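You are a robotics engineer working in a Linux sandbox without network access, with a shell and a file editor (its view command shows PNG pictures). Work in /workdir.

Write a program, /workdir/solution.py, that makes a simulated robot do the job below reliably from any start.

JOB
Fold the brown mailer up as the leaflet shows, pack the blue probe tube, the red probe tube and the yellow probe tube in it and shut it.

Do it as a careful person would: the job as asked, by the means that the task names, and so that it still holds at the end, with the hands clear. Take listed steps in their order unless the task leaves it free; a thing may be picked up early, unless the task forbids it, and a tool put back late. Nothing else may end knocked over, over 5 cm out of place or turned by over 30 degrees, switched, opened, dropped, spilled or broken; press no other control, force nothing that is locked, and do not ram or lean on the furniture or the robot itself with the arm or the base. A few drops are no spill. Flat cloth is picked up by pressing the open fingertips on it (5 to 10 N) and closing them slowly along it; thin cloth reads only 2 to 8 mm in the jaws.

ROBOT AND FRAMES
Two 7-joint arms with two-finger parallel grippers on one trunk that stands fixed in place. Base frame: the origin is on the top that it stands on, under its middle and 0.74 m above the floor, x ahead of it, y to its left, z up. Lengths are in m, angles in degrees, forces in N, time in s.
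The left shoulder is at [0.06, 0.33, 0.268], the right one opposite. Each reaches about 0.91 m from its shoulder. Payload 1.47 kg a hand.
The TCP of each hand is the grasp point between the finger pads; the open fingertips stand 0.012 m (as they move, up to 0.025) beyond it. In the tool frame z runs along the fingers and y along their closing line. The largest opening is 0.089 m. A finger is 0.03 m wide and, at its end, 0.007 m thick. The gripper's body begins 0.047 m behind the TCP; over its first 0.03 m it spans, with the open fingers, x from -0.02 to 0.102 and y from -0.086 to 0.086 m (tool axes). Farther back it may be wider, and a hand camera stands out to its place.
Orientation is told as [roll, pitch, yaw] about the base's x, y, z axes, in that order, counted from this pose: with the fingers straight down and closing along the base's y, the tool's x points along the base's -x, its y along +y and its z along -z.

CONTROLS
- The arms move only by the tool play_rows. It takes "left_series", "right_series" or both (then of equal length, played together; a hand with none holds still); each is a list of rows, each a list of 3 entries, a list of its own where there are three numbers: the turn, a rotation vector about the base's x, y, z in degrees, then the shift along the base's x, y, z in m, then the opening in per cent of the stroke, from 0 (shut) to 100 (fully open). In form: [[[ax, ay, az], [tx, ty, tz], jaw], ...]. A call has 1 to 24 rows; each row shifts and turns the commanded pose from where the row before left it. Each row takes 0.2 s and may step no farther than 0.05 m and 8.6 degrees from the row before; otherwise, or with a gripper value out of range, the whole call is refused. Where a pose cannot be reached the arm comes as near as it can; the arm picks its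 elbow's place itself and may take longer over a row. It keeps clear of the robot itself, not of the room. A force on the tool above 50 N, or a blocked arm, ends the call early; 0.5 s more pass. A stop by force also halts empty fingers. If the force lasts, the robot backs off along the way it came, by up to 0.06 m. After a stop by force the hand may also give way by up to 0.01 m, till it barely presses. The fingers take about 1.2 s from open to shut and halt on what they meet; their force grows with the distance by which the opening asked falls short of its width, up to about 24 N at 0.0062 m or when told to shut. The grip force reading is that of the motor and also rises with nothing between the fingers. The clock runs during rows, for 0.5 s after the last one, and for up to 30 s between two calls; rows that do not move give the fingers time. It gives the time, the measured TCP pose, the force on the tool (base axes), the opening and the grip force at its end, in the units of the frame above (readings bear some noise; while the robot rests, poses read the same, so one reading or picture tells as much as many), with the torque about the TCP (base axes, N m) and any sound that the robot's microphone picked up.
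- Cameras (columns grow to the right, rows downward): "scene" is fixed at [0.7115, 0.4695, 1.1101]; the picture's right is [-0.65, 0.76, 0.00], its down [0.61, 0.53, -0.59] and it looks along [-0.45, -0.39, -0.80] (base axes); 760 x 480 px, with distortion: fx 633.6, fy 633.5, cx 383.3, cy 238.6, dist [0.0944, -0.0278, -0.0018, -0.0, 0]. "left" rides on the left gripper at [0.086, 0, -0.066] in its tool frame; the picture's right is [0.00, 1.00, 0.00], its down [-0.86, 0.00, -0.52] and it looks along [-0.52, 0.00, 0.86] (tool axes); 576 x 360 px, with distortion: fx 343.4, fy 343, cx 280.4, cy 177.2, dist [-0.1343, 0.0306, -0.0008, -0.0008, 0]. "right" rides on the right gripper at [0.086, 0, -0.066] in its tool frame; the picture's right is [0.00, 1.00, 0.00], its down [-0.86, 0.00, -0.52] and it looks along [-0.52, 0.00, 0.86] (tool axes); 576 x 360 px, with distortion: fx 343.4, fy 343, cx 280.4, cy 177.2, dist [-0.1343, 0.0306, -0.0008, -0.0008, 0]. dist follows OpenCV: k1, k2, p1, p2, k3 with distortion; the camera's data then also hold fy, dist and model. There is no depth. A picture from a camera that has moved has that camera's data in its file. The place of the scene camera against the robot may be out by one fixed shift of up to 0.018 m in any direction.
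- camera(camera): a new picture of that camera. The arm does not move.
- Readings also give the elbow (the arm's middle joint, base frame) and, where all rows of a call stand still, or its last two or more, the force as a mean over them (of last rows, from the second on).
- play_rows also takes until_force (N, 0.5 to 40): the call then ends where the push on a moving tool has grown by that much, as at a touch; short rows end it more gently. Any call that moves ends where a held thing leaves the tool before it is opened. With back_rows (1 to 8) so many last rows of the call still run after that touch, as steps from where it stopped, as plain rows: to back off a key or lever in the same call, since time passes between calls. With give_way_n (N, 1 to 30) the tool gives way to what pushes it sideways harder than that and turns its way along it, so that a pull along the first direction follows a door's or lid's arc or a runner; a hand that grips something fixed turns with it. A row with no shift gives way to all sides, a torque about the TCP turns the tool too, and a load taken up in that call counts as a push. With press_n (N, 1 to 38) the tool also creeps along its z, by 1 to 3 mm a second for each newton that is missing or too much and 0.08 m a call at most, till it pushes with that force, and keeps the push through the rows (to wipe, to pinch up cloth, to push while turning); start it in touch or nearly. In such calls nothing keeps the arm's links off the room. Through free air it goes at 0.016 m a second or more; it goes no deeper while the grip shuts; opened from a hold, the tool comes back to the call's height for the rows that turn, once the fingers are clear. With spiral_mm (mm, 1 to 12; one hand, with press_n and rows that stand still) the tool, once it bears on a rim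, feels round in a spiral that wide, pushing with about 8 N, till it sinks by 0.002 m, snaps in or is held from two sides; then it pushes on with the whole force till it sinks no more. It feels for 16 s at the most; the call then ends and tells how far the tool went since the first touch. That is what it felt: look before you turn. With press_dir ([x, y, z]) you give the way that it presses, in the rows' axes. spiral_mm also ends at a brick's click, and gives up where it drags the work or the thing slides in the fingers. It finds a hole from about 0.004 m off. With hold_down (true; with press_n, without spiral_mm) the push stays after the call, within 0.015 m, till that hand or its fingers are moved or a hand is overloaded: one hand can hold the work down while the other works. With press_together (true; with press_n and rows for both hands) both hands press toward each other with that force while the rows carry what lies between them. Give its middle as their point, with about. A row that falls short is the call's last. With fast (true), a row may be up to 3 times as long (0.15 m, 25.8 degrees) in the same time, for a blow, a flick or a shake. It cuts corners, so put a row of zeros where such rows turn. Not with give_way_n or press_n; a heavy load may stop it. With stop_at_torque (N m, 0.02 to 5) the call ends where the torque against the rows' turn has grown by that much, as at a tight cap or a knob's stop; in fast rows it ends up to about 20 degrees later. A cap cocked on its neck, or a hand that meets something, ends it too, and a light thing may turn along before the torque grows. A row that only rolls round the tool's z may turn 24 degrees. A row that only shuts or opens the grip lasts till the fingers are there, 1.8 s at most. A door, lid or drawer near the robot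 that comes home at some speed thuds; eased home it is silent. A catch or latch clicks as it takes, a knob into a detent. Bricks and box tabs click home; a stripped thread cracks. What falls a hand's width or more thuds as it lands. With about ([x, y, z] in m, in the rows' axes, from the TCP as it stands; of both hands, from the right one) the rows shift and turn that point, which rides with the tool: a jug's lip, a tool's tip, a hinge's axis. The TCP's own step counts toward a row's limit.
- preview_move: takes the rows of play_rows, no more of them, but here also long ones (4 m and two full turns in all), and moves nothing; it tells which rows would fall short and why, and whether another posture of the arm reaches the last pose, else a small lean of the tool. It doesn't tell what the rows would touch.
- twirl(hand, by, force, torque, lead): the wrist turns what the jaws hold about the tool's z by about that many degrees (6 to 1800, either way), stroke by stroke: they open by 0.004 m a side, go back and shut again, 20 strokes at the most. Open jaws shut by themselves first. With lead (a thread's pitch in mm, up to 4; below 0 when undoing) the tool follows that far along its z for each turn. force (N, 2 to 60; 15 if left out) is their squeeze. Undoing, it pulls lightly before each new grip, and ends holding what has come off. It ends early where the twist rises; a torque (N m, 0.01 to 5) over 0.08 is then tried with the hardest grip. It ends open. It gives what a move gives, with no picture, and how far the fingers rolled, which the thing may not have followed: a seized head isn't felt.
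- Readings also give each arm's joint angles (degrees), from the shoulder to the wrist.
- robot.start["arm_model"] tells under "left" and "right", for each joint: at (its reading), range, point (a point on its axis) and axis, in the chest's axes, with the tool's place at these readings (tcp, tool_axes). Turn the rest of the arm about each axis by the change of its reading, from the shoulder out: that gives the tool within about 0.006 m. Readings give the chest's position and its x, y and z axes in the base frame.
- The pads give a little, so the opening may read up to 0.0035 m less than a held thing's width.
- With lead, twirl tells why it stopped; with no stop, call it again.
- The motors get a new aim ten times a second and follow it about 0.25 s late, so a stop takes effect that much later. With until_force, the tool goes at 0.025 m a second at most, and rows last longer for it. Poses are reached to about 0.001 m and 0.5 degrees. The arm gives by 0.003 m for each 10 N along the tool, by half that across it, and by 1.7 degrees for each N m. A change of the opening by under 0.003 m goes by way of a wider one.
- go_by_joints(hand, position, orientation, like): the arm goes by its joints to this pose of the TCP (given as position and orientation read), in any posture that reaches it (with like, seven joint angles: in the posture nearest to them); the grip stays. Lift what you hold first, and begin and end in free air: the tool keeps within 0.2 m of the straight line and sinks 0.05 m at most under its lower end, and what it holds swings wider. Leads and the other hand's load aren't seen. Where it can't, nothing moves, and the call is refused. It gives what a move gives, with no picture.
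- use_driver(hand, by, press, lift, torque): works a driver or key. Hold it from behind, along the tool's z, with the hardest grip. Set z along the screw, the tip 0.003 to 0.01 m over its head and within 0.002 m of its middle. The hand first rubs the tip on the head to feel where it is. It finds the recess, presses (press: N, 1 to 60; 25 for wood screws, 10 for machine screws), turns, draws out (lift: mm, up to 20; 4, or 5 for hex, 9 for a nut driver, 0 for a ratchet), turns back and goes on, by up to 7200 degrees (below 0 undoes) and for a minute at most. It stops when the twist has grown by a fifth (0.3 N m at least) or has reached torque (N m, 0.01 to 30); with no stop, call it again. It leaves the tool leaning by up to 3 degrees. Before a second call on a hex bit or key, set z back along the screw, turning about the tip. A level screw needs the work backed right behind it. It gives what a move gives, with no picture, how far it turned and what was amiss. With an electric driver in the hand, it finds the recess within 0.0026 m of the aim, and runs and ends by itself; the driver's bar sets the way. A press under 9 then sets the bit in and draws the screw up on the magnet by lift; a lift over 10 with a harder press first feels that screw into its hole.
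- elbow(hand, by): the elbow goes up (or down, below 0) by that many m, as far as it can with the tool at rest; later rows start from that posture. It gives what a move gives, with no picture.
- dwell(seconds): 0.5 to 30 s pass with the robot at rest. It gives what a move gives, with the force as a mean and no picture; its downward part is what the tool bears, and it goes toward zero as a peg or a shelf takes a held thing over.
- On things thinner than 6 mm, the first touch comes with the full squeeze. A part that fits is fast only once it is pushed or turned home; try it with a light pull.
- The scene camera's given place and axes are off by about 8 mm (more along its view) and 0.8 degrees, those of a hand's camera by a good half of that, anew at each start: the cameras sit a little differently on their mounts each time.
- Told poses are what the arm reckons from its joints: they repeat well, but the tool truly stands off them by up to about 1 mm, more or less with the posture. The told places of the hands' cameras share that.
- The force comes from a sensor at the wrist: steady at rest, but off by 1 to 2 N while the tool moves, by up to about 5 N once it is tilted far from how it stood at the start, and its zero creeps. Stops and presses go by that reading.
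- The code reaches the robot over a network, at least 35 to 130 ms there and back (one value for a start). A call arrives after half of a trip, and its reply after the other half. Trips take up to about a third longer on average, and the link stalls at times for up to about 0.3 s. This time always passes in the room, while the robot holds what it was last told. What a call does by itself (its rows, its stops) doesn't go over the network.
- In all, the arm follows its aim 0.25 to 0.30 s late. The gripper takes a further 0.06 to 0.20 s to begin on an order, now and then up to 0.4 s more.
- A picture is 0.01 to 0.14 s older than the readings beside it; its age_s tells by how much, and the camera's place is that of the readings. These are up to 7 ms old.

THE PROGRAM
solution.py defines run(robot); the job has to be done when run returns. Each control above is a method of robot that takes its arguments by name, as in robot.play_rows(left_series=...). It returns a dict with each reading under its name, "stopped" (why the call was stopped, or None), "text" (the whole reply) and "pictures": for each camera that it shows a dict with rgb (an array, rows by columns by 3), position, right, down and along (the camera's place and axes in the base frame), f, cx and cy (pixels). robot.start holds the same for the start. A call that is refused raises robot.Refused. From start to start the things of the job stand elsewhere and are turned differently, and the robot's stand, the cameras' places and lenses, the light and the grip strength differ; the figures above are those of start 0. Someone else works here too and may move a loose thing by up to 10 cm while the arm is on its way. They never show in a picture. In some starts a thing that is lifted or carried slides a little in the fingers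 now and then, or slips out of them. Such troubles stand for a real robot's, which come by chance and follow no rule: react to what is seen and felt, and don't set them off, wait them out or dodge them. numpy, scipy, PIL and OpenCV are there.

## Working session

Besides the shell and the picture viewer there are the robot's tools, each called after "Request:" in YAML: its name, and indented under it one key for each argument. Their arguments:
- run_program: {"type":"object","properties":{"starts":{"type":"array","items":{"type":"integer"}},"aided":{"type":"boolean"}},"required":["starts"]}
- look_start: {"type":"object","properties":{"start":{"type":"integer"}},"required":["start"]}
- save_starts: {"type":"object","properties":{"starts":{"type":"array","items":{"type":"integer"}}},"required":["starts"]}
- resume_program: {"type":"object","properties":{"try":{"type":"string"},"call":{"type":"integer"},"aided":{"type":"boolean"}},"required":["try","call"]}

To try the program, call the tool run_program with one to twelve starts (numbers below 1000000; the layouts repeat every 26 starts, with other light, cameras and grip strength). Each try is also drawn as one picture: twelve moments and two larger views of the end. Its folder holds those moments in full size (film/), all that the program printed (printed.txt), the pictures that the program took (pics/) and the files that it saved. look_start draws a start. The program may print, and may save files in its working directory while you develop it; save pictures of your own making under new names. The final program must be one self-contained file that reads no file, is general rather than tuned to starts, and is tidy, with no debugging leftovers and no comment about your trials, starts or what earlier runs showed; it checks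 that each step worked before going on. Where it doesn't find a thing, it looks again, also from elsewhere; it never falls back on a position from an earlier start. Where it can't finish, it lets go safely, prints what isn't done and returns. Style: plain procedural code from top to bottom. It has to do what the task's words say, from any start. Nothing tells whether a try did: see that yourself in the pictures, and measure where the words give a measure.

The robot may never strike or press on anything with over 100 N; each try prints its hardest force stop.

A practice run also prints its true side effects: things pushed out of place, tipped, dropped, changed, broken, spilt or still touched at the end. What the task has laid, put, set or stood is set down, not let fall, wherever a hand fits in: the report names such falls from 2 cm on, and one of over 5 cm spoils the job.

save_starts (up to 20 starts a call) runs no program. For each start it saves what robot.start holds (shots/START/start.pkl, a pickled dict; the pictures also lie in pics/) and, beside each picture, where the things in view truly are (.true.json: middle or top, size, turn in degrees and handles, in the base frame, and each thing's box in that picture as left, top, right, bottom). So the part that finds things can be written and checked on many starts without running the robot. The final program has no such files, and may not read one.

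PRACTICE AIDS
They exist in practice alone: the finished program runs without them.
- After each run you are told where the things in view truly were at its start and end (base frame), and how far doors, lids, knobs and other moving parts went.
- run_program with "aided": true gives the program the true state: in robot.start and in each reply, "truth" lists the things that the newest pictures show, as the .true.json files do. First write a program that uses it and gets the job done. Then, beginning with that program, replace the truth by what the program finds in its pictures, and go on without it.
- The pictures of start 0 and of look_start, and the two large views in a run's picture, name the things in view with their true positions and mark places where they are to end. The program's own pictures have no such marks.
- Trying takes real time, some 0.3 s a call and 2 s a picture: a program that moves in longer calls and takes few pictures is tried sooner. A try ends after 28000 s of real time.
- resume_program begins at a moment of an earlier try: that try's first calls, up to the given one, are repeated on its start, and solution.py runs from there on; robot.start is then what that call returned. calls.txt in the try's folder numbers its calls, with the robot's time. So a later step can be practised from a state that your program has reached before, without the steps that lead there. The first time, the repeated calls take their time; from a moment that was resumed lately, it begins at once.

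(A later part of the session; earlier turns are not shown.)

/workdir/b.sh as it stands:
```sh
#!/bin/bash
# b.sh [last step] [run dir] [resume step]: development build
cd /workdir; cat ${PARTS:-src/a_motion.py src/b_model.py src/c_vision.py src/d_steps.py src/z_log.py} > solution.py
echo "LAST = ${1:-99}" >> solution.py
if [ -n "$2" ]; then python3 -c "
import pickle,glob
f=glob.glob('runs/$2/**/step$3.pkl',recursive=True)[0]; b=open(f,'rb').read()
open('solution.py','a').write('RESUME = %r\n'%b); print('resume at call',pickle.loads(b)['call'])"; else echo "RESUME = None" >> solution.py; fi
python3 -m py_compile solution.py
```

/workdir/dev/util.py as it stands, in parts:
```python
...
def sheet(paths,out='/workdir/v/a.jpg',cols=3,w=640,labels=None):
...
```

View /workdir/v/a.jpg

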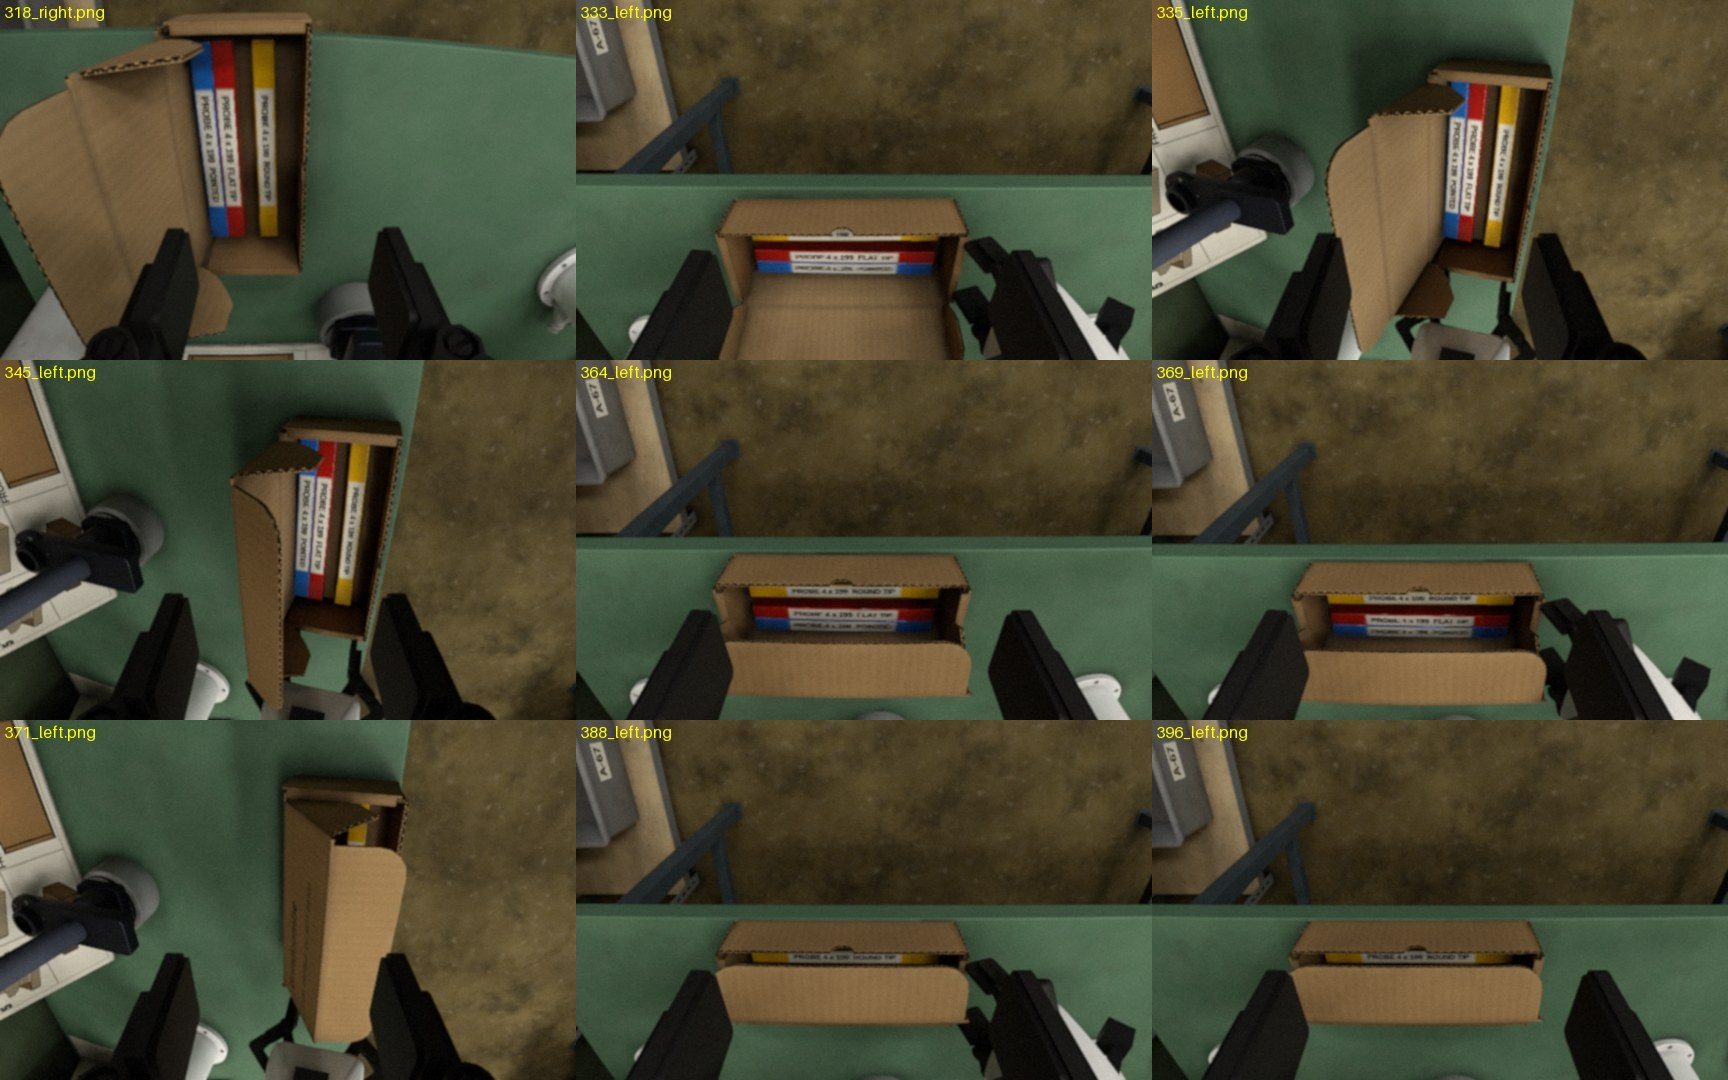

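```bash
cd /workdir; cat src/b_model.py src/c_vision.py; cat dev/ylib.py
```

```text
# ---------------------------------------------------------------- the mailer's shape

def panel_table():
    """For each panel: the panel that it hangs on, its hinge (point, axis) and its flat outline."""
    notch = [(107.5 - 10 * np.cos(a), 10 * np.sin(a)) for a in np.linspace(-np.pi / 2, np.pi / 2, 7)]
    table = {
        "floor": (None, None, None, [(-49, -119), (49, -119), (49, 119), (-49, 119)]),
        "front": ("floor", (49, 0), (0, -1), [(49, -116), (107.5, -116), *notch, (107.5, 116), (49, 116)]),
        "back": ("floor", (-49, 0), (0, 1), [(-49, -116), (-108, -116), (-108, 116), (-49, 116)]),
        "lid": ("back", (-108, 0), (0, 1), [(-108, -108.5), (-203, -108.5), (-203, 108.5), (-108, 108.5)]),
        "tuck": ("lid", (-203, 0), (0, 1), [(-203, -104.5), (-236, -104.5), (-250, -98.5), (-256, -84.5),
                                            (-256, 84.5), (-250, 98.5), (-236, 104.5), (-203, 104.5)]),
    }
    ear = [(52, 116), (105, 116), (105, 138), (90, 161.5), (52, 161.5)]
    for side in (1, -1):
        for name, parent, hinge, outline in (
                ("front ear", "front", 116, ear),
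                ("back ear", "back", 116, [(-u, v) for u, v in ear]),
                ("outer wall", "floor", 119, [(-51, 119), (51, 119), (51, 178), (-51, 178)]),
                ("wall top", ("outer wall", side), 178, [(-47, 178), (47, 178), (47, 185), (-47, 185)]),
                ("inner wall", ("wall top", side), 185, [(-47, 185), (47, 185), (44, 243.5), (9, 243.5), (9, 246),
                                                         (-9, 246), (-9, 243.5), (-44, 243.5)]),
                ("wing", "lid", 108.5, [(-110, 108.5), (-114, 120), (-124, 134), (-138, 148), (-153, 159.5),
                                        (-180, 159.5), (-197, 108.5)])):
            table[name, side] = (parent, (0, side * hinge), (side, 0), [(u, side * v) for u, v in outline])
    return table


PANELS = panel_table()
CARD = 3.0
TUBE_LENGTH, TUBE_WIDTH = 204.0, 18.0


def panel_frames(folds):
    """Turn and shift that take each flat panel to its place in the mailer's axes."""
    frames = {"floor": (np.eye(3), np.zeros(3))}
    for name, (parent, point, axis, _) in PANELS.items():
        if parent:
            turn, shift = frames[parent]
            fold, hinge = spin((*axis, 0), folds[name]), np.array([*point, CARD / 2])
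            frames[name] = (turn @ fold, shift + turn @ (hinge - fold @ hinge))
    return frames


def rim_samples(outline, spacing):
    """Points along a flat outline, and the outward direction at each."""
    corners = np.array(outline, float)
    following = np.roll(corners, -1, 0)
    sense = np.sign(np.sum(corners[:, 0] * following[:, 1] - corners[:, 1] * following[:, 0]))
    points, outward = [], []
    for a, b in zip(corners, following):
        count = max(1, round(np.linalg.norm(b - a) / spacing))
        for k in (np.arange(count) + 0.5) / count:
            points.append([*(a + k * (b - a)), CARD / 2])
            outward.append(sense * unit([b[1] - a[1], a[0] - b[0], 0]))
    return np.array(points), np.array(outward)


def rim_points(folds, spacing=15.0):
    """Points along the outlines of all panels, in the mailer's axes."""
    frames = panel_frames(folds)
    return np.concatenate([rim_samples(PANELS[name][3], spacing)[0] @ turn.T + shift
                           for name, (turn, shift) in frames.items()])


# ---------------------------------------------------------------- room to turn the mailer

def distance_to_tube(points, tube):
    axis = np.array(cs(tube[2]))
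    offset = points[..., :2] - tube[:2]
    along = np.clip(offset @ axis, -TUBE_LENGTH / 2, TUBE_LENGTH / 2)
    return np.linalg.norm(offset - along[..., None] * axis, axis=-1) - TUBE_WIDTH / 2


def clearance(points, spots, yaw):
    """For each spot, the least gap that the mailer leaves there to the tubes, the robot and the shelf."""
    turned = points @ box_frame((0, 0, yaw))[1].T
    low = spots[:, None] + turned[turned[:, 2] < TUBE_WIDTH + 6, :2]
    high = spots[:, None] + turned[turned[:, 2] > 8, :2]
    gaps = [distance_to_tube(low, tube).min(1) for tube in state["tubes"].values()]
    for centre, radius in ((ARM_BASE["left"], 86), ((0, 0), 52), ((50, 0), 32)):
        gaps.append(np.linalg.norm(high - centre, axis=2).min(1) - radius)
    gaps.append(state["bench left"] + 70 - spots[:, 1] - turned[:, 1].max())
    return np.min(gaps, 0)


def plan_turn(wish, yaw, v, later_folds):
    """The cheapest row of places that ends near wish at yaw, for a hand that holds the front wall at v."""
    start, edge = state["place"], state["bench front"]
    spots = np.array([(x, y) for x in np.arange(edge - 35, 160, -10.0) for y in np.arange(45, 310, 10.0)])
    yaws = np.linspace(start[2], yaw, int(abs(yaw - start[2]) / 7.5) + 2)
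    yaws = np.concatenate([[start[2]] * 3, yaws, [yaw] * 3])
    points = rim_points(state["folds"], 24)
    steps = np.sum((spots[:, None] - spots) ** 2, 2) / 40
    cost, came_from = np.sum((spots - start[:2]) ** 2, 1) / 40, []
    for angle in yaws:
        grip = spots + (box_frame((0, 0, angle))[1] @ (49, v, 0))[:2]
        cost = cost + 4 * np.maximum(0, 12 - clearance(points, spots, angle))
        cost += 50 * np.maximum(0, np.linalg.norm(grip - ARM_BASE["right"], axis=1) - 675)
        came_from.append(np.argmin(cost + steps, 1))
        cost = np.min(cost + steps, 1)
    cost += 3 * np.linalg.norm(spots - wish, axis=1)
    cost += 60 * np.maximum(0, 12 - clearance(np.concatenate([points, rim_points(later_folds)]), spots, yaw))
    cost[np.abs(edge - 110 - spots[:, 0]) > 46] = np.inf
    chain = [np.argmin(cost)]
    for choice in came_from[::-1]:
        chain.append(choice[chain[-1]])
    places = np.column_stack([spots[chain[::-1]], [*yaws, yaw]])
    places[1:-1] = (places[:-2] + 2 * places[1:-1] + places[2:]) / 4
    return [place for place, before in zip(places, [start, *places]) if np.abs(place - before).max() > 0.1]

# ---------------------------------------------------------------- pictures

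FOCAL, CANVAS = 340.0, (640, 390)
COLOURS = ("blue", "red", "yellow")
BENCH_HUE = (-0.29, -0.21)  # log(red / green) and log(blue / green), called warm and cool below


def without_cast(hand, camera, warm, cool, green):
    """Take the camera's colour cast out of a picture's hues, going by the green of the bench in it."""
    x, y = np.meshgrid(np.arange(60, 290, 4.0), np.arange(-440, 400, 4.0))
    pixels = project(camera, np.dstack([x, y, 0 * x]))
    hues = np.dstack([read(warm, pixels), read(cool, pixels)])[read(green, pixels) > 50] - BENCH_HUE
    known = hand in state["casts"]
    cast = state["casts"].get(hand, np.zeros(2))
    greenish = (np.abs((hues - cast) @ (1, 1)) < 0.17) & (np.abs((hues - cast) @ (1, -1)) < (0.25 if known else 0.7))
    if greenish.sum() > 200:
        cast = state["casts"][hand] = np.median(hues[greenish], 0)
    return warm - cast[0], cool - cast[1]


def make_view(hand, picture):
    """A hand camera's picture without its distortion, sorted into materials.

    Each material has a shade that falls off across its edge, a map of where it is and a map of
    what counts as background to it.
    """
    lens = np.array([[picture["f"], 0, picture["cx"]], [0, picture["fy"], picture["cy"]], [0, 0, 1]])
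    ideal = np.array([[FOCAL, 0, CANVAS[0] / 2], [0, FOCAL, CANVAS[1] / 2], [0, 0, 1]])
    source = cv2.initUndistortRectifyMap(lens, np.array(picture["dist"], float), None, ideal, CANVAS, cv2.CV_32FC1)
    rgb = cv2.remap(cv2.GaussianBlur(np.float32(picture["rgb"]), (0, 0), 0.7), *source, cv2.INTER_LINEAR)
    red, green, blue = cv2.split(rgb + 6)
    camera = np.array(picture["position"]) * 1000, np.array([picture["right"], picture["down"], picture["along"]]).T
    warm, cool = without_cast(hand, camera, np.log(red / green), np.log(blue / green), green)
    bench = (np.abs(warm - BENCH_HUE[0]) < 0.16) & (np.abs(cool - BENCH_HUE[1]) < 0.2) & (green > 50)
    brown = warm + 0.55 * cool
    even = cv2.GaussianBlur(brown, (0, 0), 0.8)
    card = (even > -0.055) & (warm - cool > 0.24) & (cool > -0.9) & (warm < 0.65)
    ground = (even < -0.065) & (cool < -0.1) & (cool > -0.75)
    view = {"hand": hand, "position": camera[0], "axes": camera[1],
            "bench": bench & (green > 0.6 * np.median(green[bench])) if bench.any() else bench,
            "label": (np.hypot(warm, cool) < 0.2) & (green > 70),
            "mailer": (brown * green, card, ground)}
    for colour, shade, found in (("blue", blue - red, (cool > 0.2) & (warm < -0.4) & (blue > 50)),
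                                 ("red", red - green, (warm > 0.75) & (cool > -0.55) & (red > 45)),
                                 ("yellow", red + green - 2 * blue, (cool < -1.0) & (warm < 0.55) & (red > 60))):
        view[colour] = (shade, found, ~found & (ground | card))
    light = np.log(green)
    grain = np.abs(light - cv2.GaussianBlur(light, (0, 0), 2)) + np.abs(even - cv2.GaussianBlur(even, (0, 0), 2))
    view["grain"] = cv2.GaussianBlur(grain, (0, 0), 1.3)
    return view


def take_view(hand):
    return make_view(hand, state["robot"].camera(camera=hand)["pictures"][hand])


def camera_of(view, values=None):
    """Where the camera truly was: its told place, corrected by how it sits on its mount."""
    mount = np.array([(values or state["mounts"]).get((view["hand"], k), 0.0) for k in range(6)])
    return (view["position"] + view["axes"] @ mount[:3],
            view["axes"] @ Rotation.from_rotvec(mount[3:], degrees=True).as_matrix())


def project(camera, points):
    local = (points - camera[0]) @ camera[1]
    return FOCAL * local[..., :2] / np.maximum(local[..., 2:], 20) + np.divide(CANVAS, 2)


def read(image, pixels):
    """The image's values at pixels (rows by columns by 2); zero outside of it."""
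    return cv2.remap(np.float32(image), np.float32(pixels), None, cv2.INTER_LINEAR)


# ---------------------------------------------------------------- fitting shapes to pictures

PLACE = ("x", "y", "yaw")


def solid(outline, thickness):
    """A slab: its corners, points along its rim with their outward directions, and its thickness."""
    corners = np.array([(*corner, z) for z in (0, thickness) for corner in outline], float)
    return (corners, *rim_samples(outline, 6), thickness)


SOLIDS = {name: solid(panel[3], CARD) for name, panel in PANELS.items()}
# A tube's ends get many points, since they alone tell its place along its length.
SOLIDS["tube"] = solid([(end * k * TUBE_WIDTH, end * TUBE_LENGTH / 2)
                        for end in (1, -1) for k in np.linspace(-0.5, 0.5, 13)], TUBE_WIDTH)


def frames_of(thing, values):
    """Turn and shift of each solid of the mailer, or of a tube, in the base frame."""
    origin, axes = box_frame((values["x"], values["y"], values["yaw"]))
    if thing == "mailer":
        return {name: (axes @ turn, origin + axes @ shift) for name, (turn, shift) in panel_frames(values).items()}
    return {"tube": (axes, origin)}


def placed(frames, owners, points):
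    """Points given on their solids, in the base frame."""
    turns, shifts = (np.array(part)[owners] for part in zip(*frames.values()))
    return np.einsum("nij,nj->ni", turns, points) + shifts


def within(polygon, points):
    """Which points lie in a convex polygon."""
    sides, offsets = np.roll(polygon, -1, 0) - polygon, points[:, None] - polygon
    turns = sides[:, 0] * offsets[..., 1] - sides[:, 1] * offsets[..., 0]
    return (turns > 0).all(1) | (turns < 0).all(1)


def silhouette(frames, camera):
    """Points on the outline that the camera sees: their solids, places on those, and normals in the picture."""
    hulls, found = [], []
    for owner, (name, (turn, shift)) in enumerate(frames.items()):
        corners, rim, outward, thickness = SOLIDS[name]
        hulls.append(cv2.convexHull(np.float32(project(camera, corners @ turn.T + shift)))[:, 0])
        eye = (camera[0] - shift) @ turn
        on_top = (eye[2] > thickness / 2) ^ (np.sum((eye - rim) * outward, 1) > 0)
        points = rim * (1, 1, 0) + np.outer(on_top, UP * thickness)
        pixels = project(camera, points @ turn.T + shift)
        run = project(camera, (points + np.cross(UP, outward)) @ turn.T + shift) - pixels
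        length = np.linalg.norm(run, axis=1)
        normals = run[:, ::-1] * (1, -1) / (length[:, None] + 1e-9)
        normals *= np.sign(np.sum(normals * (pixels - hulls[-1].mean(0)), 1))[:, None]
        found.append([part[length > 0.3] for part in (np.full(len(rim), owner), points, pixels, normals)])
    owners, points, pixels, normals = map(np.concatenate, zip(*found))
    free = ~np.any([within(hull, pixels + gap * normals) for hull in hulls for gap in (2, 5)], 0)
    return owners[free], points[free], normals[free]


def search(views, thing, values, reach, step, turns):
    """The place on a grid round that of values where the thing's outline best parts it from the ground."""
    offsets = np.arange(-(reach // step), reach // step + 1) * step
    shifts = np.float32([(x, y, 0) for x in offsets for y in offsets])
    gap, best = 0.7 * step + 1.5, (-np.inf, None)
    for turn in turns:
        frames = frames_of(thing, {**values, "yaw": values["yaw"] + turn})
        score = -0.01 * (np.linalg.norm(shifts, axis=1) + abs(turn))
        for view in views:
            _, inside, outside = view[thing]
            if thing != "mailer":
                inside = inside + 0.4 * view["label"]
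            camera = camera_of(view, values)
            owners, points, normals = (part[::2] for part in silhouette(frames, camera))
            pixels = project(camera, placed(frames, owners, points) + shifts[:, None])
            near, far = pixels - gap * normals, pixels + gap * normals
            score += np.sum(read(inside, near) * read(outside, far) - 0.3 * read(outside, near), 1)
        k = np.argmax(score)
        if score[k] > best[0]:
            best = score[k], (values["x"] + shifts[k, 0], values["y"] + shifts[k, 1], values["yaw"] + turn)
    return {**values, **dict(zip(PLACE, best[1]))}


def nearest_edges(material, pixels, normals, reach):
    """How far along each normal the material's edge lies (nan: none), and where one could have been seen."""
    shade, inside, outside = material
    offsets = np.arange(-reach - 3, reach + 3.1, 0.5)
    line = pixels[:, None] + offsets[:, None] * normals[:, None]
    across = normals[:, None, ::-1] * (1, -1)
    shade, inside, outside = (np.mean([read(image, line + k * across) for k in (-2, 0, 2)], 0)
                              for image in (shade, inside, outside))
    fall = shade[:, 4:-8] - shade[:, 8:-4]
    fall = np.maximum(fall, 0) * (inside[:, :-12] > 0.5) * (outside[:, 12:] > 0.5)
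    offsets = offsets[6:-6]
    peak = np.argmax(fall * (1 - 0.5 * (offsets / reach) ** 2), 1)
    weights = fall ** 3 * (np.abs(offsets - offsets[peak, None]) < 1.6)
    found = weights.sum(1) > 1
    distance = np.where(found, weights @ offsets / np.maximum(weights.sum(1), 1), np.nan)
< truncated lines 282-288 >
...s on an edge.
    """
    keys, spread = list(doubts), np.array(list(doubts.values()), float)
    start, change = values, np.zeros(len(doubts))
    for reach in reaches:
        nudged = [values] + [{**values, key: values.get(key, 0.0) + 0.1} for key in keys]
        frames = [frames_of(thing, each) for each in nudged]
        slopes, distances, open_to_view = [], [], []
        for view in views:
            owners, points, normals = silhouette(frames[0], camera_of(view, values))
            pixels = np.array([project(camera_of(view, each), placed(frame, owners, points))
                               for each, frame in zip(nudged, frames)])
            distance, visible = nearest_edges(view[thing], pixels[0], normals, reach)
            slopes.append(np.sum((pixels[1:] - pixels[0]) * normals, 2).T / 0.1)
            distances.append(distance)
            open_to_view.append(visible)
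        slopes, distances, open_to_view = map(np.concatenate, (slopes, distances, open_to_view))
        found = ~np.isnan(distances)
        slopes, distances, step = slopes[found], distances[found], np.zeros(len(keys))
        for scale in (reach, reach / 2, reach / 3, reach / 4):
            weights = 0.5 / (1 + ((distances - slopes @ step) / scale) ** 2) ** 2
            knowledge = slopes.T * weights @ slopes + np.diag(spread ** -2)
            step = np.linalg.solve(knowledge, slopes.T * weights @ distances - change / spread ** 2)
        change += step
        values = {**start, **{key: start.get(key, 0.0) + delta for key, delta in zip(keys, change)}}
    on_edge = np.sum(np.abs(distances - slopes @ step) < 1.8)
    return values, on_edge / (np.sum(open_to_view | found) + 5)


def hangs_on(name, other):
    """Whether a panel swings with another one."""
    return name is not None and (name == other or hangs_on(PANELS[name][0], other))


def cut_edges(frames, camera, parts):
    """Pixels along the cut edges of the named panels, weighted by how well the camera sees each."""
    flat = {name: cv2.convexHull(np.float32(panel[3]))[:, 0] for name, panel in PANELS.items()}
    points, steps = [], []
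    for part in parts:
        (turn, shift), (_, rim, outward, _) = frames[part], SOLIDS[part]
        cut = ~np.any([within(flat[name], (rim + outward)[:, :2]) for name in PANELS if name != part], 0)
        points.append(rim[cut] @ turn.T + shift)
        steps.append(np.cross(UP, outward[cut]) @ turn.T)
    points, steps = np.concatenate(points), np.concatenate(steps)
    pixels = project(camera, points)
    weights = np.minimum(np.linalg.norm(project(camera, points + steps) - pixels, axis=1), 1.5)
    for part, (turn, shift) in frames.items():
        eye, rays = (camera[0] - shift) @ turn, (points - camera[0]) @ turn
        share = (CARD / 2 - eye[2]) / (rays[:, 2] + 1e-9)
        nearer = (share > 0) & ((1 - share) * np.linalg.norm(rays, axis=1) > 5)
        weights *= ~(nearer & within(flat[part], (eye + share[:, None] * rays)[:, :2]))
    return pixels, weights


def scan_fold(view, values, name, angles):
    """For each angle of a fold, how well the picture shows the cut edges that swing with it."""
    camera, frames = camera_of(view, values), frames_of("mailer", values)
    swinging = [part for part in PANELS if hangs_on(part, name)]
    rest = {part: frame for part, frame in frames.items() if part not in swinging}
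    _, card, ground = view["mailer"]
    by_card = cv2.dilate(np.uint8(card), np.ones((5, 5)))
    evidence = by_card * np.minimum(view["grain"] / 0.06, 1) - 0.45 * (by_card | ground)
    # Edges that the other panels account for are no evidence.
    pixels, weights = cut_edges(frames, camera, rest)
    outline = project(camera, placed(rest, *silhouette(rest, camera)[:2]))
    known = np.zeros(card.shape, np.uint8)
    for pixel in np.clip(np.concatenate([pixels[weights > 0], outline]), -99, 999).astype(int):
        cv2.circle(known, pixel.tolist(), 5, 1, -1)
    evidence = np.where(known, np.minimum(evidence, 0), evidence)
    support = []
    for angle in angles:
        pixels, weights = cut_edges(frames_of("mailer", {**values, name: angle}), camera, swinging)
        support.append(np.sum(weights * read(evidence, pixels[None])))
    return np.array(support)


# ---------------------------------------------------------------- finding the things

SIDE_WALL = ("outer wall", "wall top", "inner wall")


def upright(x, y, z, azimuth=0.0):
    """A pose to look from: the fingers down and open, the camera toward azimuth."""
    return np.array([x, y, z], float), tool_axes(UP, lean(azimuth, 90)), STROKE


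def watch(edges=(), shapes=()):
    """Say what the next looks are to find out: folds to tell from their cut edges, or shapes to choose from."""
    state["edges"], state["shapes"] = list(edges), list(shapes) or [{}]


def fit_mailer(view, held=False):
    """The mailer's place and folds in a view, and the share of its outline that bears them out."""
    fits = []
    for rank, shape in enumerate(state["shapes"]):
        values = {**state["mounts"], **state["folds"], **shape, **dict(zip(PLACE, state["place"]))}
        doubts = {name: 2.5 for name in PANELS if values[name] > 20 and name[0] not in SIDE_WALL}
        doubts.update({"lid": 1.0, "tuck": 1.0, **dict.fromkeys(shape, 4.0)})
        doubts.update(zip(PLACE, (0.3, 0.3, 0.1) if held else (8, 8, 4)))
        starts = [values]
        if not held:
            starts.append(search([view], "mailer", values, 126, 9, np.arange(-40, 41, 4.0)))
            starts = [search([view], "mailer", start, 16, 4, np.arange(-6, 7, 2.0)) for start in starts]
        for far, start in enumerate(starts):
            settled, share = refine([view], "mailer", start, doubts)
            fits.append((share - 0.08 * far - 0.03 * (rank > 0), values, settled, doubts))
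    _, values, settled, doubts = max(fits, key=lambda fit: fit[0])
    for name in state["edges"]:
        angles = np.arange(-6, 112, 3.0)
        support = scan_fold(view, settled, name, angles)
        if support.max() > 2:
            settled[name] = values[name] = angles[np.argmax(support)]
    return refine([view], "mailer", {**values, **{key: settled[key] for key in PLACE}}, doubts)


def note_mailer(view, held=False):
    """Note where a view shows the mailer. Returns True if it was seen well, about where it should be."""
    values, share = fit_mailer(view, held)
    if share < (0.25 if held else 0.55):
        return False
    before, state["place"] = state["place"], np.array([values[key] for key in PLACE])
    if np.linalg.norm((state["place"] - before)[:2]) > 35:
        return False
    state["folds"] = {name: values[name] for name in PANELS}
    return True


def look_at_mailer():
    """Measure the mailer with the left hand's camera, from other places if the first will not do."""
    for dx, dy, z in ((175, -15, 240), (170, -10, 245), (150, 50, 310), (150, -70, 310), (175, -15, 240)):
        x, y, _ = state["place"]
        travel("left", upright(x + dx, y + dy, z), 0 if pose_of("left")[0][0] > x + 140 else 150)
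        if note_mailer(take_view("left")):
            return
    raise Trouble("the mailer cannot be made out")


def look_along_lid():
    """Measure the lean of the lid and the fold of its tuck flap while the mailer is held down."""
    travel("left", (at(10, 105, 290), tool(lean(0, 15), (0, 1, 0)), 62.0), 270)
    note_mailer(take_view("left"), held=True)


def look_into_mailer():
    """The places (u, v) of the tubes that lie in the mailer; v is told from a tube's far end."""
    lift("right", 225)
    move("right", [(at(30, 55, 235), tool(UP, (0, 1, 0)), 66.0)], step=48)
    view = take_view("right")
    if not note_mailer(view):
        raise Trouble("the mailer is not where it was left")
    u, v = np.meshgrid(np.arange(-47, 48.0), np.arange(-130, 100.0))
    origin, axes = box_frame()
    pixels = project(camera_of(view), origin + np.dstack([u, v, 0 * u + CARD + TUBE_WIDTH]) @ axes.T)
    inside = {}
    for colour in COLOURS:
        found = read(view[colour][1], pixels) > 0.5
        rows = found.sum(1) > TUBE_WIDTH / 2
        if rows[v[:, 0] < -60].sum() > 12 and rows[v[:, 0] > 40].sum() > 12:
            inside[colour] = (np.median(u[found & (v > 40)]), v[rows].min() + TUBE_LENGTH / 2)
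    return inside


def fit_tube(views, colour, place, reach):
    """The place of a tube that lies within reach of place, and the share of its outline that bears it out."""
    values = {**state["mounts"], "x": place[0], "y": place[1], "yaw": 0.0}
    values = search(views, colour, values, reach, 8, np.arange(-88, 90, 4.0))
    values = search(views, colour, values, 15, 3, np.arange(-4, 5, 2.0))
    values, share = refine(views, colour, values, {"x": 10, "y": 10, "yaw": 5}, (6, 4, 3))
    return np.array([values["x"], values["y"], wrap(values["yaw"], 180)]), share


def views_from(hand, poses):
    """A view from each pose; each new attempt at a step looks from higher up and farther to one side."""
    shift = state["attempt"] * np.array([0, 10 * (-1) ** state["attempt"], 10])
    views = []
    for pose in poses:
        travel(hand, moved(upright(*pose), shift), 0)
        views.append(take_view(hand))
    return views


def search_for_tube(colour):
    """Look over the whole bench for a tube."""
    lift("right", 250)
    for x, y in ((370, -100), (370, -260), (390, 40), (280, -140), (400, 170)):
        place, share = fit_tube(views_from("right", [(x, y, 290)]), colour, (x - 160, y), 200)
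        if share > 0.38:
            state["tubes"][colour] = place
            return
    raise Trouble(f"the {colour} tube cannot be found")


def look_at_tube(colour, pose_over):
    """Measure a tube from close by, from the pose that pose_over gives for its place."""
    for _ in range(4):
        before = state["tubes"][colour]
        travel("right", pose_over(before), 125)
        place, share = fit_tube([take_view("right")], colour, before, 128)
        if share < 0.38:
            search_for_tube(colour)
            continue
        state["tubes"][colour] = place
        if np.linalg.norm((place - before)[:2]) < 20:
            return
    raise Trouble(f"the {colour} tube cannot be made out")


def bench_edge(view, axis, across):
    """How far the bench reaches along x (axis 0) or y (axis 1), going by the lines at across."""
    along = np.arange(200, 700, 2.0)
    points = np.zeros((len(along), len(across), 3))
    points[..., axis], points[..., 1 - axis] = along[:, None], across
    on_bench = read(view["bench"], project(camera_of(view), points)).mean(1) > 0.15
    if not on_bench.any():
        raise Trouble("the bench's edge cannot be made out")
    return along[on_bench].max()


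def survey():
    """Find the blank, the tubes and the bench's edges; the blank also shows how the cameras sit on the hands."""
    state["casts"] = {}
    go_to_rest("right")
    go_to_rest("left")
    left = views_from("left", [(270, 30, 250, -90), (420, 110, 220), (440, 240, 260)])
    go_to_rest("left")
    right = views_from("right", [(420, -220, 250), (400, 10, 250), (290, 50, 210, -90), (240, -20, 280, -90),
                                 (260, -170, 280, -90)])
    go_to_rest("right")
    values = {**state["folds"], "x": 240, "y": 190, "yaw": 90}
    values = search([left[0], left[2], right[3]], "mailer", values, 190, 12, np.arange(-180, 180, 6.0))
    values = search(left + right, "mailer", values, 10, 5, np.arange(-4, 5, 2.0))
    mounts = {(hand, k): doubt for hand in REST for k, doubt in enumerate((3, 3, 7, 0.5, 0.5, 0.5))}
    doubts = {"x": 20, "y": 20, "yaw": 10, **mounts}
    values, share = refine(left + right, "mailer", values, doubts, (20, 14, 10, 7, 4, 3, 3))
    if share < 0.8:
        raise Trouble("the views of the blank do not agree")
    state["mounts"] = {key: values[key] for key in mounts}
    state["bench front"] = bench_edge(right[4], 0, np.arange(-220, -60, 4.0))
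    state["bench left"] = bench_edge(left[2], 1, np.arange(50, 290, 4.0))
    for colour in COLOURS:
        state["tubes"][colour], share = fit_tube([right[0], right[1], right[4]], colour, (150, -140), 200)
        if share < 0.25:
            search_for_tube(colour)
    state["place"] = np.array([values[key] for key in PLACE])

LAST = 99; RESUME = None
def yinit(robot, **op):
    d = pickle.loads(PRIOR); state.clear(); state.update(d['prior']); TRUE.update(d['true'])
    state.update({"robot": Counting(robot), "reply": robot.start}); SHOWN.update(state['folds']); XS.update(TRUE['folds'])
    if 'shapes' not in state: watch(state.pop('watched')); state['locked'] = len(state['locked'])
    for h, o in op.items(): state[h + ' opening'] = o
XS = {}
def xs(tag='', cams=('left',), hand='left'):
    for c in cams: absorb(state['robot'].camera(camera=c))
    r = state['reply']; d = []
    for k, v in TRUE['folds'].items():
        if abs(v - XS.get(k, 0)) > 0.6: XS[k] = v; d.append(f'{short(k)}={v:.1f}')
    o, M = box_frame(); e = TRUE['place'] - state['place']; e[2] = wrap(e[2])
    say(tag, *d, 'F', ints(np.array(r[hand + '_contact_force']) @ M), 'o %.1f' % opening_of(hand), 'tcp', *np.round((pose_of(hand)[0] - o) @ M, 1), '|', ints(np.r_[(np.r_[e[:2], 0] @ M)[:2], e[2]]))
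def trace(cams=('left',)):
    global call
    inner = call
    def call(control, **a):
        r = inner(control, **a)
        if TRACE: xs(traceback.extract_stack()[-3].name[:9], cams)
        return r
TRACE = []
def tab(side=1):
    f = TRUE['folds']; a = f['outer wall', side]; b = a + f['wall top', side]; c = b + f['inner wall', side]
    p = np.array([119, 1.5]) + 59 * np.array(cs(a)) + 7 * np.array(cs(b)) + 61 * np.array(cs(c))
    return 'tab %.2f %.2f [%.1f %.1f %.1f]' % (*p, a, b - a, c - b)
_xs = xs
SIDE = [1]
def xs(tag='', cams=('left',), hand='left'):
    for c in cams: absorb(state['robot'].camera(camera=c))
    _xs(tag + ' ' + tab(SIDE[0]), (), hand)
def roll_only(side, sprung=False):
    way = way_over_sprung_wall() if sprung else way_over_flat_wall()
    way += [(86, 48, 4, 40), (90, 36, 2, 33), (95, 27, 0, 26), (100, 23, 0, 21), (104, 23, 0, 16), (108, 25, 0, 12)]
    way = [roll_pose(side, *step) for step in way]
    travel("left", moved(way[0], UP * 50), 0)
    move("left", way[:4])
    move("left", way[4:], step=10)
    move("left", [moved(roll_pose(side, 110.5, 27, 0, 10), opening=0)])
def gf(): return 'g%.1f' % state['reply']['left_gripper_force']
def xt(tag=''):
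    for c in ('scene', 'left'): absorb(state['robot'].camera(camera=c))
    o, M = box_frame()
    say(tag, tab(SIDE[0]), gf(), 'F', ints(np.array(state['reply']['left_contact_force']) @ M), 'o %.1f' % opening_of('left'), 'tcp', *np.round((pose_of('left')[0] - o) @ M, 1)[1:])
def trace2():
    global call
    inner = call
    def call(control, **a):
        r = inner(control, **a)
        names = [f.name for f in traceback.extract_stack()]
        if TRACE and control == 'play_rows' and any(n in TRACE for n in names): xt([n for n in names if n in TRACE][0])
        return r
```

```bash
cd /workdir; python3 -c "
import sys; sys.path.insert(0,'dev')
from util import *
p='runs/074_start169/'
def crop(n,b): return np.array(Image.open(p+n).convert('RGB').crop(b))
sheet([crop('film/09_658s.png',(300,170,620,400)),crop('film/10_770s.png',(300,170,620,400)),crop('pics/345_left.png',(150,40,600,360)),crop('pics/371_left.png',(150,40,600,360))],cols=2,w=800)"; sed -n '300,318p' runs/074_start169/calls.txt; grep -n "" runs/074_start169/calls.txt | sed -n '200,226p'
```

```text
300 637.9 s camera
301 640.0 s play_rows
302 641.0 s play_rows
303 643.7 s play_rows
304 645.3 s play_rows
305 647.4 s play_rows
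306 649.4 s play_rows
307 650.9 s play_rows
308 652.2 s play_rows
309 653.8 s play_rows
310 655.4 s play_rows
311 658.4 s play_rows
312 659.6 s play_rows
313 662.7 s go_by_joints
314 665.6 s play_rows
315 667.2 s play_rows
316 670.1 s go_by_joints
317 672.1 s play_rows
318 672.2 s camera
200:200 456.8 s play_rows
201:201 456.8 s camera
202:202 460.0 s go_by_joints
203:203 462.0 s play_rows
204:204 465.0 s play_rows
205:205 465.1 s camera
206:206 468.2 s play_rows
207:207 468.3 s camera
208:208 470.3 s play_rows
209:209 471.9 s play_rows
210:210 473.7 s play_rows
211:211 474.7 s play_rows
212:212 478.3 s play_rows
213:213 481.6 s play_rows
214:214 482.9 s play_rows
215:215 483.9 s play_rows
216:216 485.2 s play_rows
217:217 486.8 s play_rows
218:218 488.3 s play_rows
219:219 488.4 s camera
220:220 490.9 s play_rows
221:221 494.7 s play_rows
222:222 498.1 s play_rows
223:223 499.7 s play_rows
224:224 500.8 s play_rows
225:225 500.9 s camera
226:226 504.8 s play_rows
```

View /workdir/v/a.jpg

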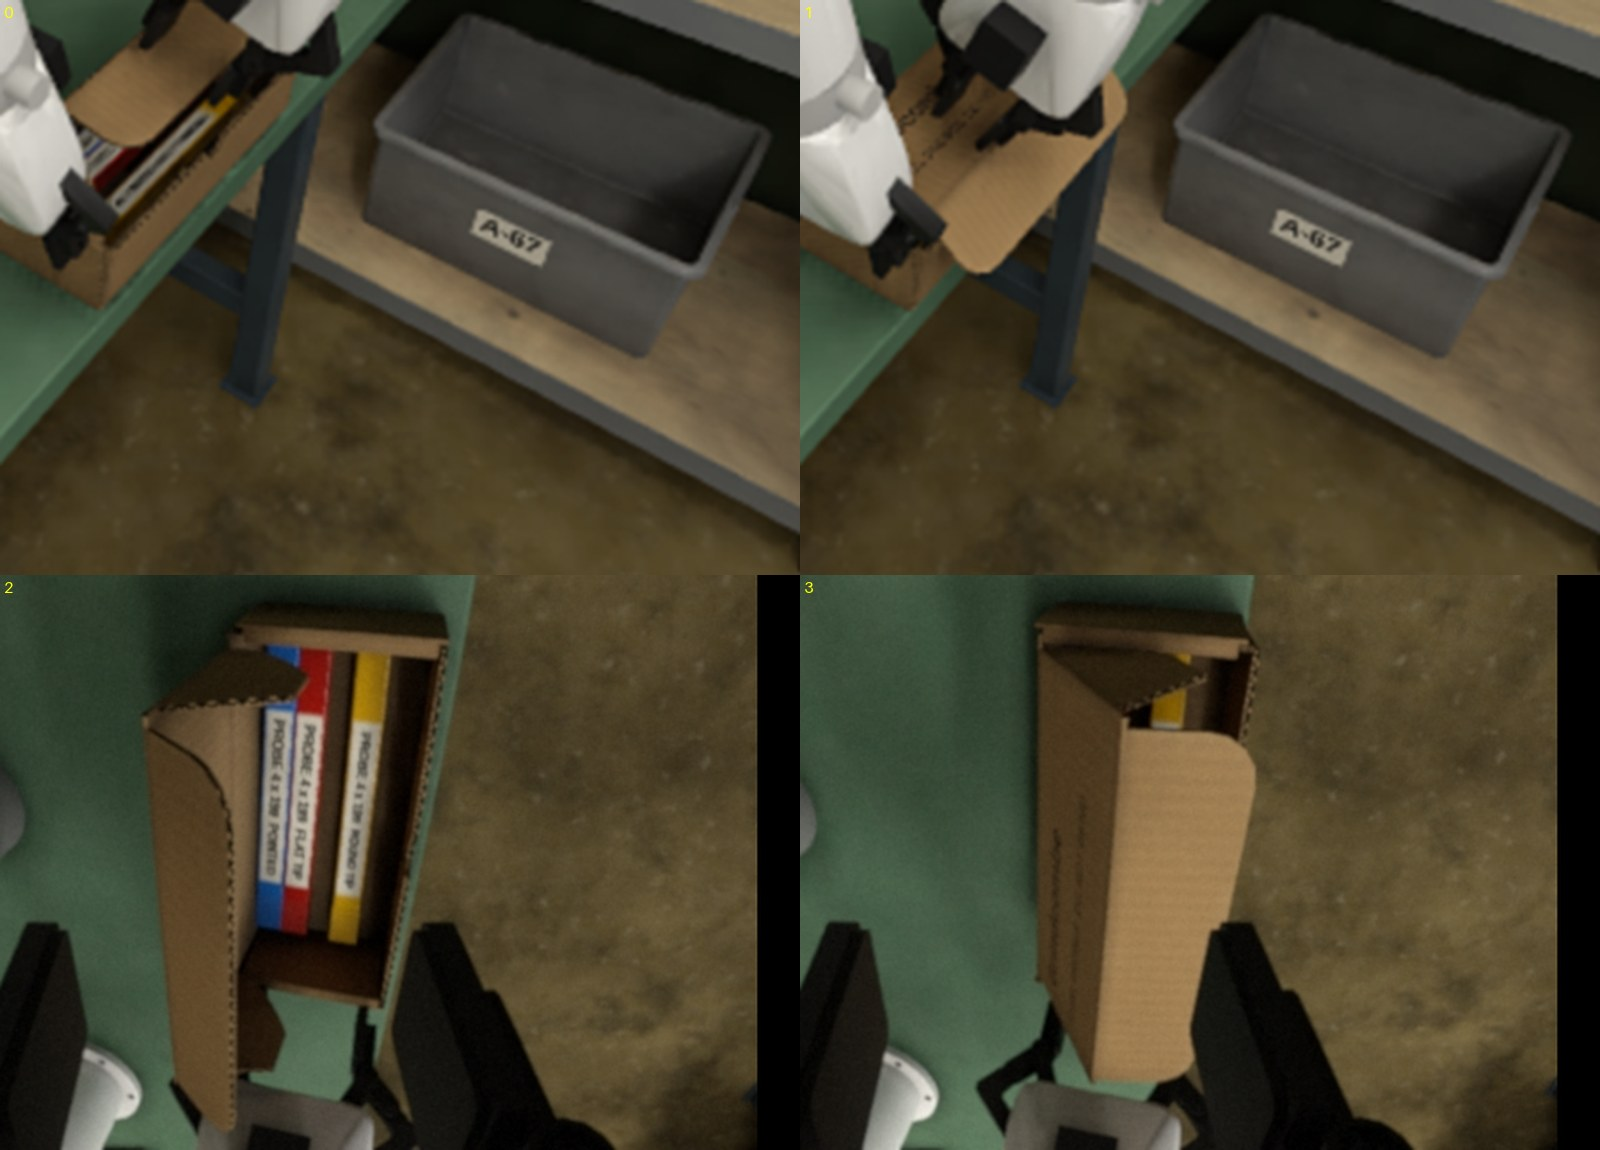

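```bash
cd /workdir; cp solution.py good_074.py; ./b.sh; echo "MOST_FAILS = 3" >> solution.py; cat runs/074_start172/printed.txt
```

```text
While folding the second side: the left hand stopped in row 4 (right hand): the force on the tool passed its limit at 50 N (the readings are from after the stop); the commanded pose is now the measured one.
While folding the first wing: the left hand stopped in row 15 (left hand): the arm was blocked (forearm on something outside); the commanded pose is now the measured one.
The mailer is folded, packed and shut.
```

Request:
run_program:
  starts: [169,172]
  aided: true

```text
start 169: the program ran to its end; ended at 715 s after 334 calls; force stops 0; side effects: none; picture: runs/075_start169/film.png
truly, at the start (base frame, m): brown mailer middle [0.213, 0.135, 0.002], turned 61.0 degrees; blue probe tube middle [0.176, -0.109, 0.009], turned -178.0 degrees; brown mailer inside top [0.209, 0.137, 0.003], turned 61.0 degrees; red probe tube middle [0.184, -0.163, 0.009], turned -177.0 degrees; yellow probe tube middle [0.188, -0.251, 0.009], turned 178.0 degrees; brown mailer right front ear middle [0.347, 0.217, 0.002], turned to -0.0 degrees (shut 90.0, open 0.0); brown mailer front wall middle [0.281, 0.097, 0.002], turned to 0.0 degrees (shut 90.0, open 0.0); brown mailer right outer wall middle [0.285, 0.265, 0.002], turned to -0.0 degrees (shut 90.0, open 0.0); brown mailer right wall top middle [0.301, 0.294, 0.002], turned to -0.0 degrees (shut 90.0, open 0.0); brown mailer right inner wall middle [0.317, 0.322, 0.002], turned to 0.0 degrees (shut 90.0, open 0.0); brown mailer left front ear middle [0.213, -0.023, 0.002], turned to -0.0 degrees (shut 90.0, open 0.0); brown mailer right back ear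 middle [0.212, 0.292, 0.002], turned to 0.0 degrees (shut 90.0, open 0.0); brown mailer back wall middle [0.144, 0.173, 0.002], turned to -0.0 degrees (shut 90.0, open 0.0); brown mailer left outer wall middle [0.14, 0.005, 0.002], turned to -0.0 degrees (shut 90.0, open 0.0); brown mailer left wall top middle [0.124, -0.024, 0.002], turned to -0.0 degrees (shut 90.0, open 0.0); brown mailer left inner wall middle [0.109, -0.052, 0.002], turned to 0.0 degrees (shut 90.0, open 0.0)
truly, at the end (base frame, m): brown mailer middle [0.287, 0.063, 0.002], turned 93.0 degrees; brown mailer left wall top middle [0.293, -0.053, 0.061], turned to 87.3 degrees (shut 90.0, open 0.0); brown mailer left front ear middle [0.321, -0.051, 0.03], turned to 89.4 degrees (shut 90.0, open 0.0); brown mailer left outer wall middle [0.293, -0.056, 0.031], turned to 89.5 degrees (shut 90.0, open 0.0); brown mailer left inner wall middle [0.293, -0.049, 0.032], turned to 92.0 degrees (shut 90.0, open 0.0); brown mailer left lid wing middle [0.291, -0.044, 0.037], turned to 92.2 degrees (shut 90.0, open 0.0); brown mailer right wall top middle [0.281, 0.179, 0.06], turned to 94.5 degrees (shut 90.0, open 0.0); brown mailer lid middle [0.287, 0.063, 0.058], turned to 91.3 degrees (shut 90.0, open 0.0); brown mailer front wall middle [0.337, 0.066, 0.031], turned to 89.0 degrees (shut 90.0, open 0.0); brown mailer tuck flap middle [0.334, 0.065, 0.03], turned to 88.3 degrees (shut 90.0, open 0.0); brown mailer right outer wall middle [0.281, 0.183, 0.031], turned to 89.6 degrees (shut 90.0, open 0.0); brown mailer right inner wall middle [0.282, 0.175, 0.031], turned to 84.8 degrees (shut 90.0, open 0.0); brown mailer back wall middle [0.239, 0.061, 0.031], turned to 91.3 degrees (shut 90.0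, open 0.0)
truly, parts that move: brown mailer right front ear turns from 90 (shut) to 0 (open) degrees: -0 at the start, -9.1 to 159.7 on the way, 89.4 at the end; brown mailer front wall turns from 90 (shut) to 0 (open) degrees: 0 at the start, 0 to 139.2 on the way, 89 at the end; brown mailer right outer wall turns from 90 (shut) to 0 (open) degrees: -0 at the start, -0.2 to 90.4 on the way, 89.6 at the end; brown mailer right wall top turns from 90 (shut) to 0 (open) degrees: -0 at the start, -0 to 94.9 on the way, 94.5 at the end; brown mailer right inner wall turns from 90 (shut) to 0 (open) degrees: 0 at the start, 0 to 110.8 on the way, 84.8 at the end; brown mailer left front ear turns from 90 (shut) to 0 (open) degrees: -0 at the start, -9.1 to 136.3 on the way, 89.4 at the end; brown mailer right back ear turns from 90 (shut) to 0 (open) degrees: 0 at the start, -12.5 to 151 on the way, 89.4 at the end; brown mailer back wall turns from 90 (shut) to 0 (open) degrees: -0 at the start, -0 to 142 on the way, 91.3 at the end
done

start 172: the program ran to its end; ended at 717 s after 332 calls; force stops 0; side effects: none; picture: runs/075_start172/film.png
truly, at the start (base frame, m): brown mailer middle [0.232, 0.162, 0.002], turned 85.0 degrees; blue probe tube middle [0.173, -0.105, 0.009], turned 174.0 degrees; brown mailer inside top [0.228, 0.162, 0.003], turned 85.0 degrees; red probe tube middle [0.125, -0.156, 0.009], turned 180.0 degrees; yellow probe tube middle [0.136, -0.213, 0.009], turned 168.0 degrees; brown mailer front wall middle [0.31, 0.155, 0.002], turned to 0.0 degrees (shut 90.0, open 0.0); brown mailer right front ear middle [0.321, 0.292, 0.002], turned to -0.0 degrees (shut 90.0, open 0.0); brown mailer left front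 ear middle [0.297, 0.019, 0.002], turned to -0.0 degrees (shut 90.0, open 0.0); brown mailer left inner wall middle [0.214, -0.051, 0.002], turned to 0.0 degrees (shut 90.0, open 0.0); brown mailer left outer wall middle [0.219, 0.014, 0.002], turned to -0.0 degrees (shut 90.0, open 0.0); brown mailer left wall top middle [0.217, -0.019, 0.002], turned to -0.0 degrees (shut 90.0, open 0.0); brown mailer back wall middle [0.154, 0.169, 0.002], turned to -0.0 degrees (shut 90.0, open 0.0); brown mailer left back ear middle [0.144, 0.032, 0.002], turned to 0.0 degrees (shut 90.0, open 0.0)
truly, at the end (base frame, m): brown mailer middle [0.286, 0.048, 0.002], turned 90.0 degrees; brown mailer left wall top middle [0.287, -0.068, 0.061], turned to 88.1 degrees (shut 90.0, open 0.0); brown mailer left front ear middle [0.315, -0.068, 0.03], turned to 89.4 degrees (shut 90.0, open 0.0); brown mailer left outer wall middle [0.287, -0.071, 0.031], turned to 89.5 degrees (shut 90.0, open 0.0); brown mailer left lid wing middle [0.285, -0.059, 0.037], turned to 92.3 degrees (shut 90.0, open 0.0); brown mailer left inner wall middle [0.287, -0.064, 0.032], turned to 91.2 degrees (shut 90.0, open 0.0); brown mailer right wall top middle [0.286, 0.164, 0.06], turned to 93.3 degrees (shut 90.0, open 0.0); brown mailer lid middle [0.286, 0.048, 0.059], turned to 91.1 degrees (shut 90.0, open 0.0); brown mailer front wall middle [0.336, 0.048, 0.031], turned to 88.5 degrees (shut 90.0, open 0.0); brown mailer tuck flap middle [0.333, 0.048, 0.03], turned to 88.5 degrees (shut 90.0, open 0.0); brown mailer right outer wall middle [0.286, 0.168, 0.031], turned to 89.5 degrees (shut 90.0, open 0.0); brown mailer right inner wall middle [0.286, 0.161, 0.031], turned to 86.0 degrees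 (shut 90.0, open 0.0); brown mailer back wall middle [0.238, 0.048, 0.031], turned to 91.3 degrees (shut 90.0, open 0.0)
truly, parts that move: brown mailer front wall turns from 90 (shut) to 0 (open) degrees: 0 at the start, 0 to 139.7 on the way, 88.5 at the end; brown mailer right front ear turns from 90 (shut) to 0 (open) degrees: -0 at the start, -10.2 to 162.5 on the way, 89.4 at the end; brown mailer left front ear turns from 90 (shut) to 0 (open) degrees: -0 at the start, -10.2 to 141 on the way, 89.4 at the end; brown mailer left inner wall turns from 90 (shut) to 0 (open) degrees: 0 at the start, 0 to 110.5 on the way, 91.2 at the end; brown mailer left outer wall turns from 90 (shut) to 0 (open) degrees: -0 at the start, -0 to 90.5 on the way, 89.5 at the end; brown mailer left wall top turns from 90 (shut) to 0 (open) degrees: -0 at the start, -0 to 89.3 on the way, 88.1 at the end; brown mailer back wall turns from 90 (shut) to 0 (open) degrees: -0 at the start, -0.1 to 141.9 on the way, 91.3 at the end; brown mailer left back ear turns from 90 (shut) to 0 (open) degrees: 0 at the start, -12.2 to 144.8 on the way, 89.4 at the end
done
```

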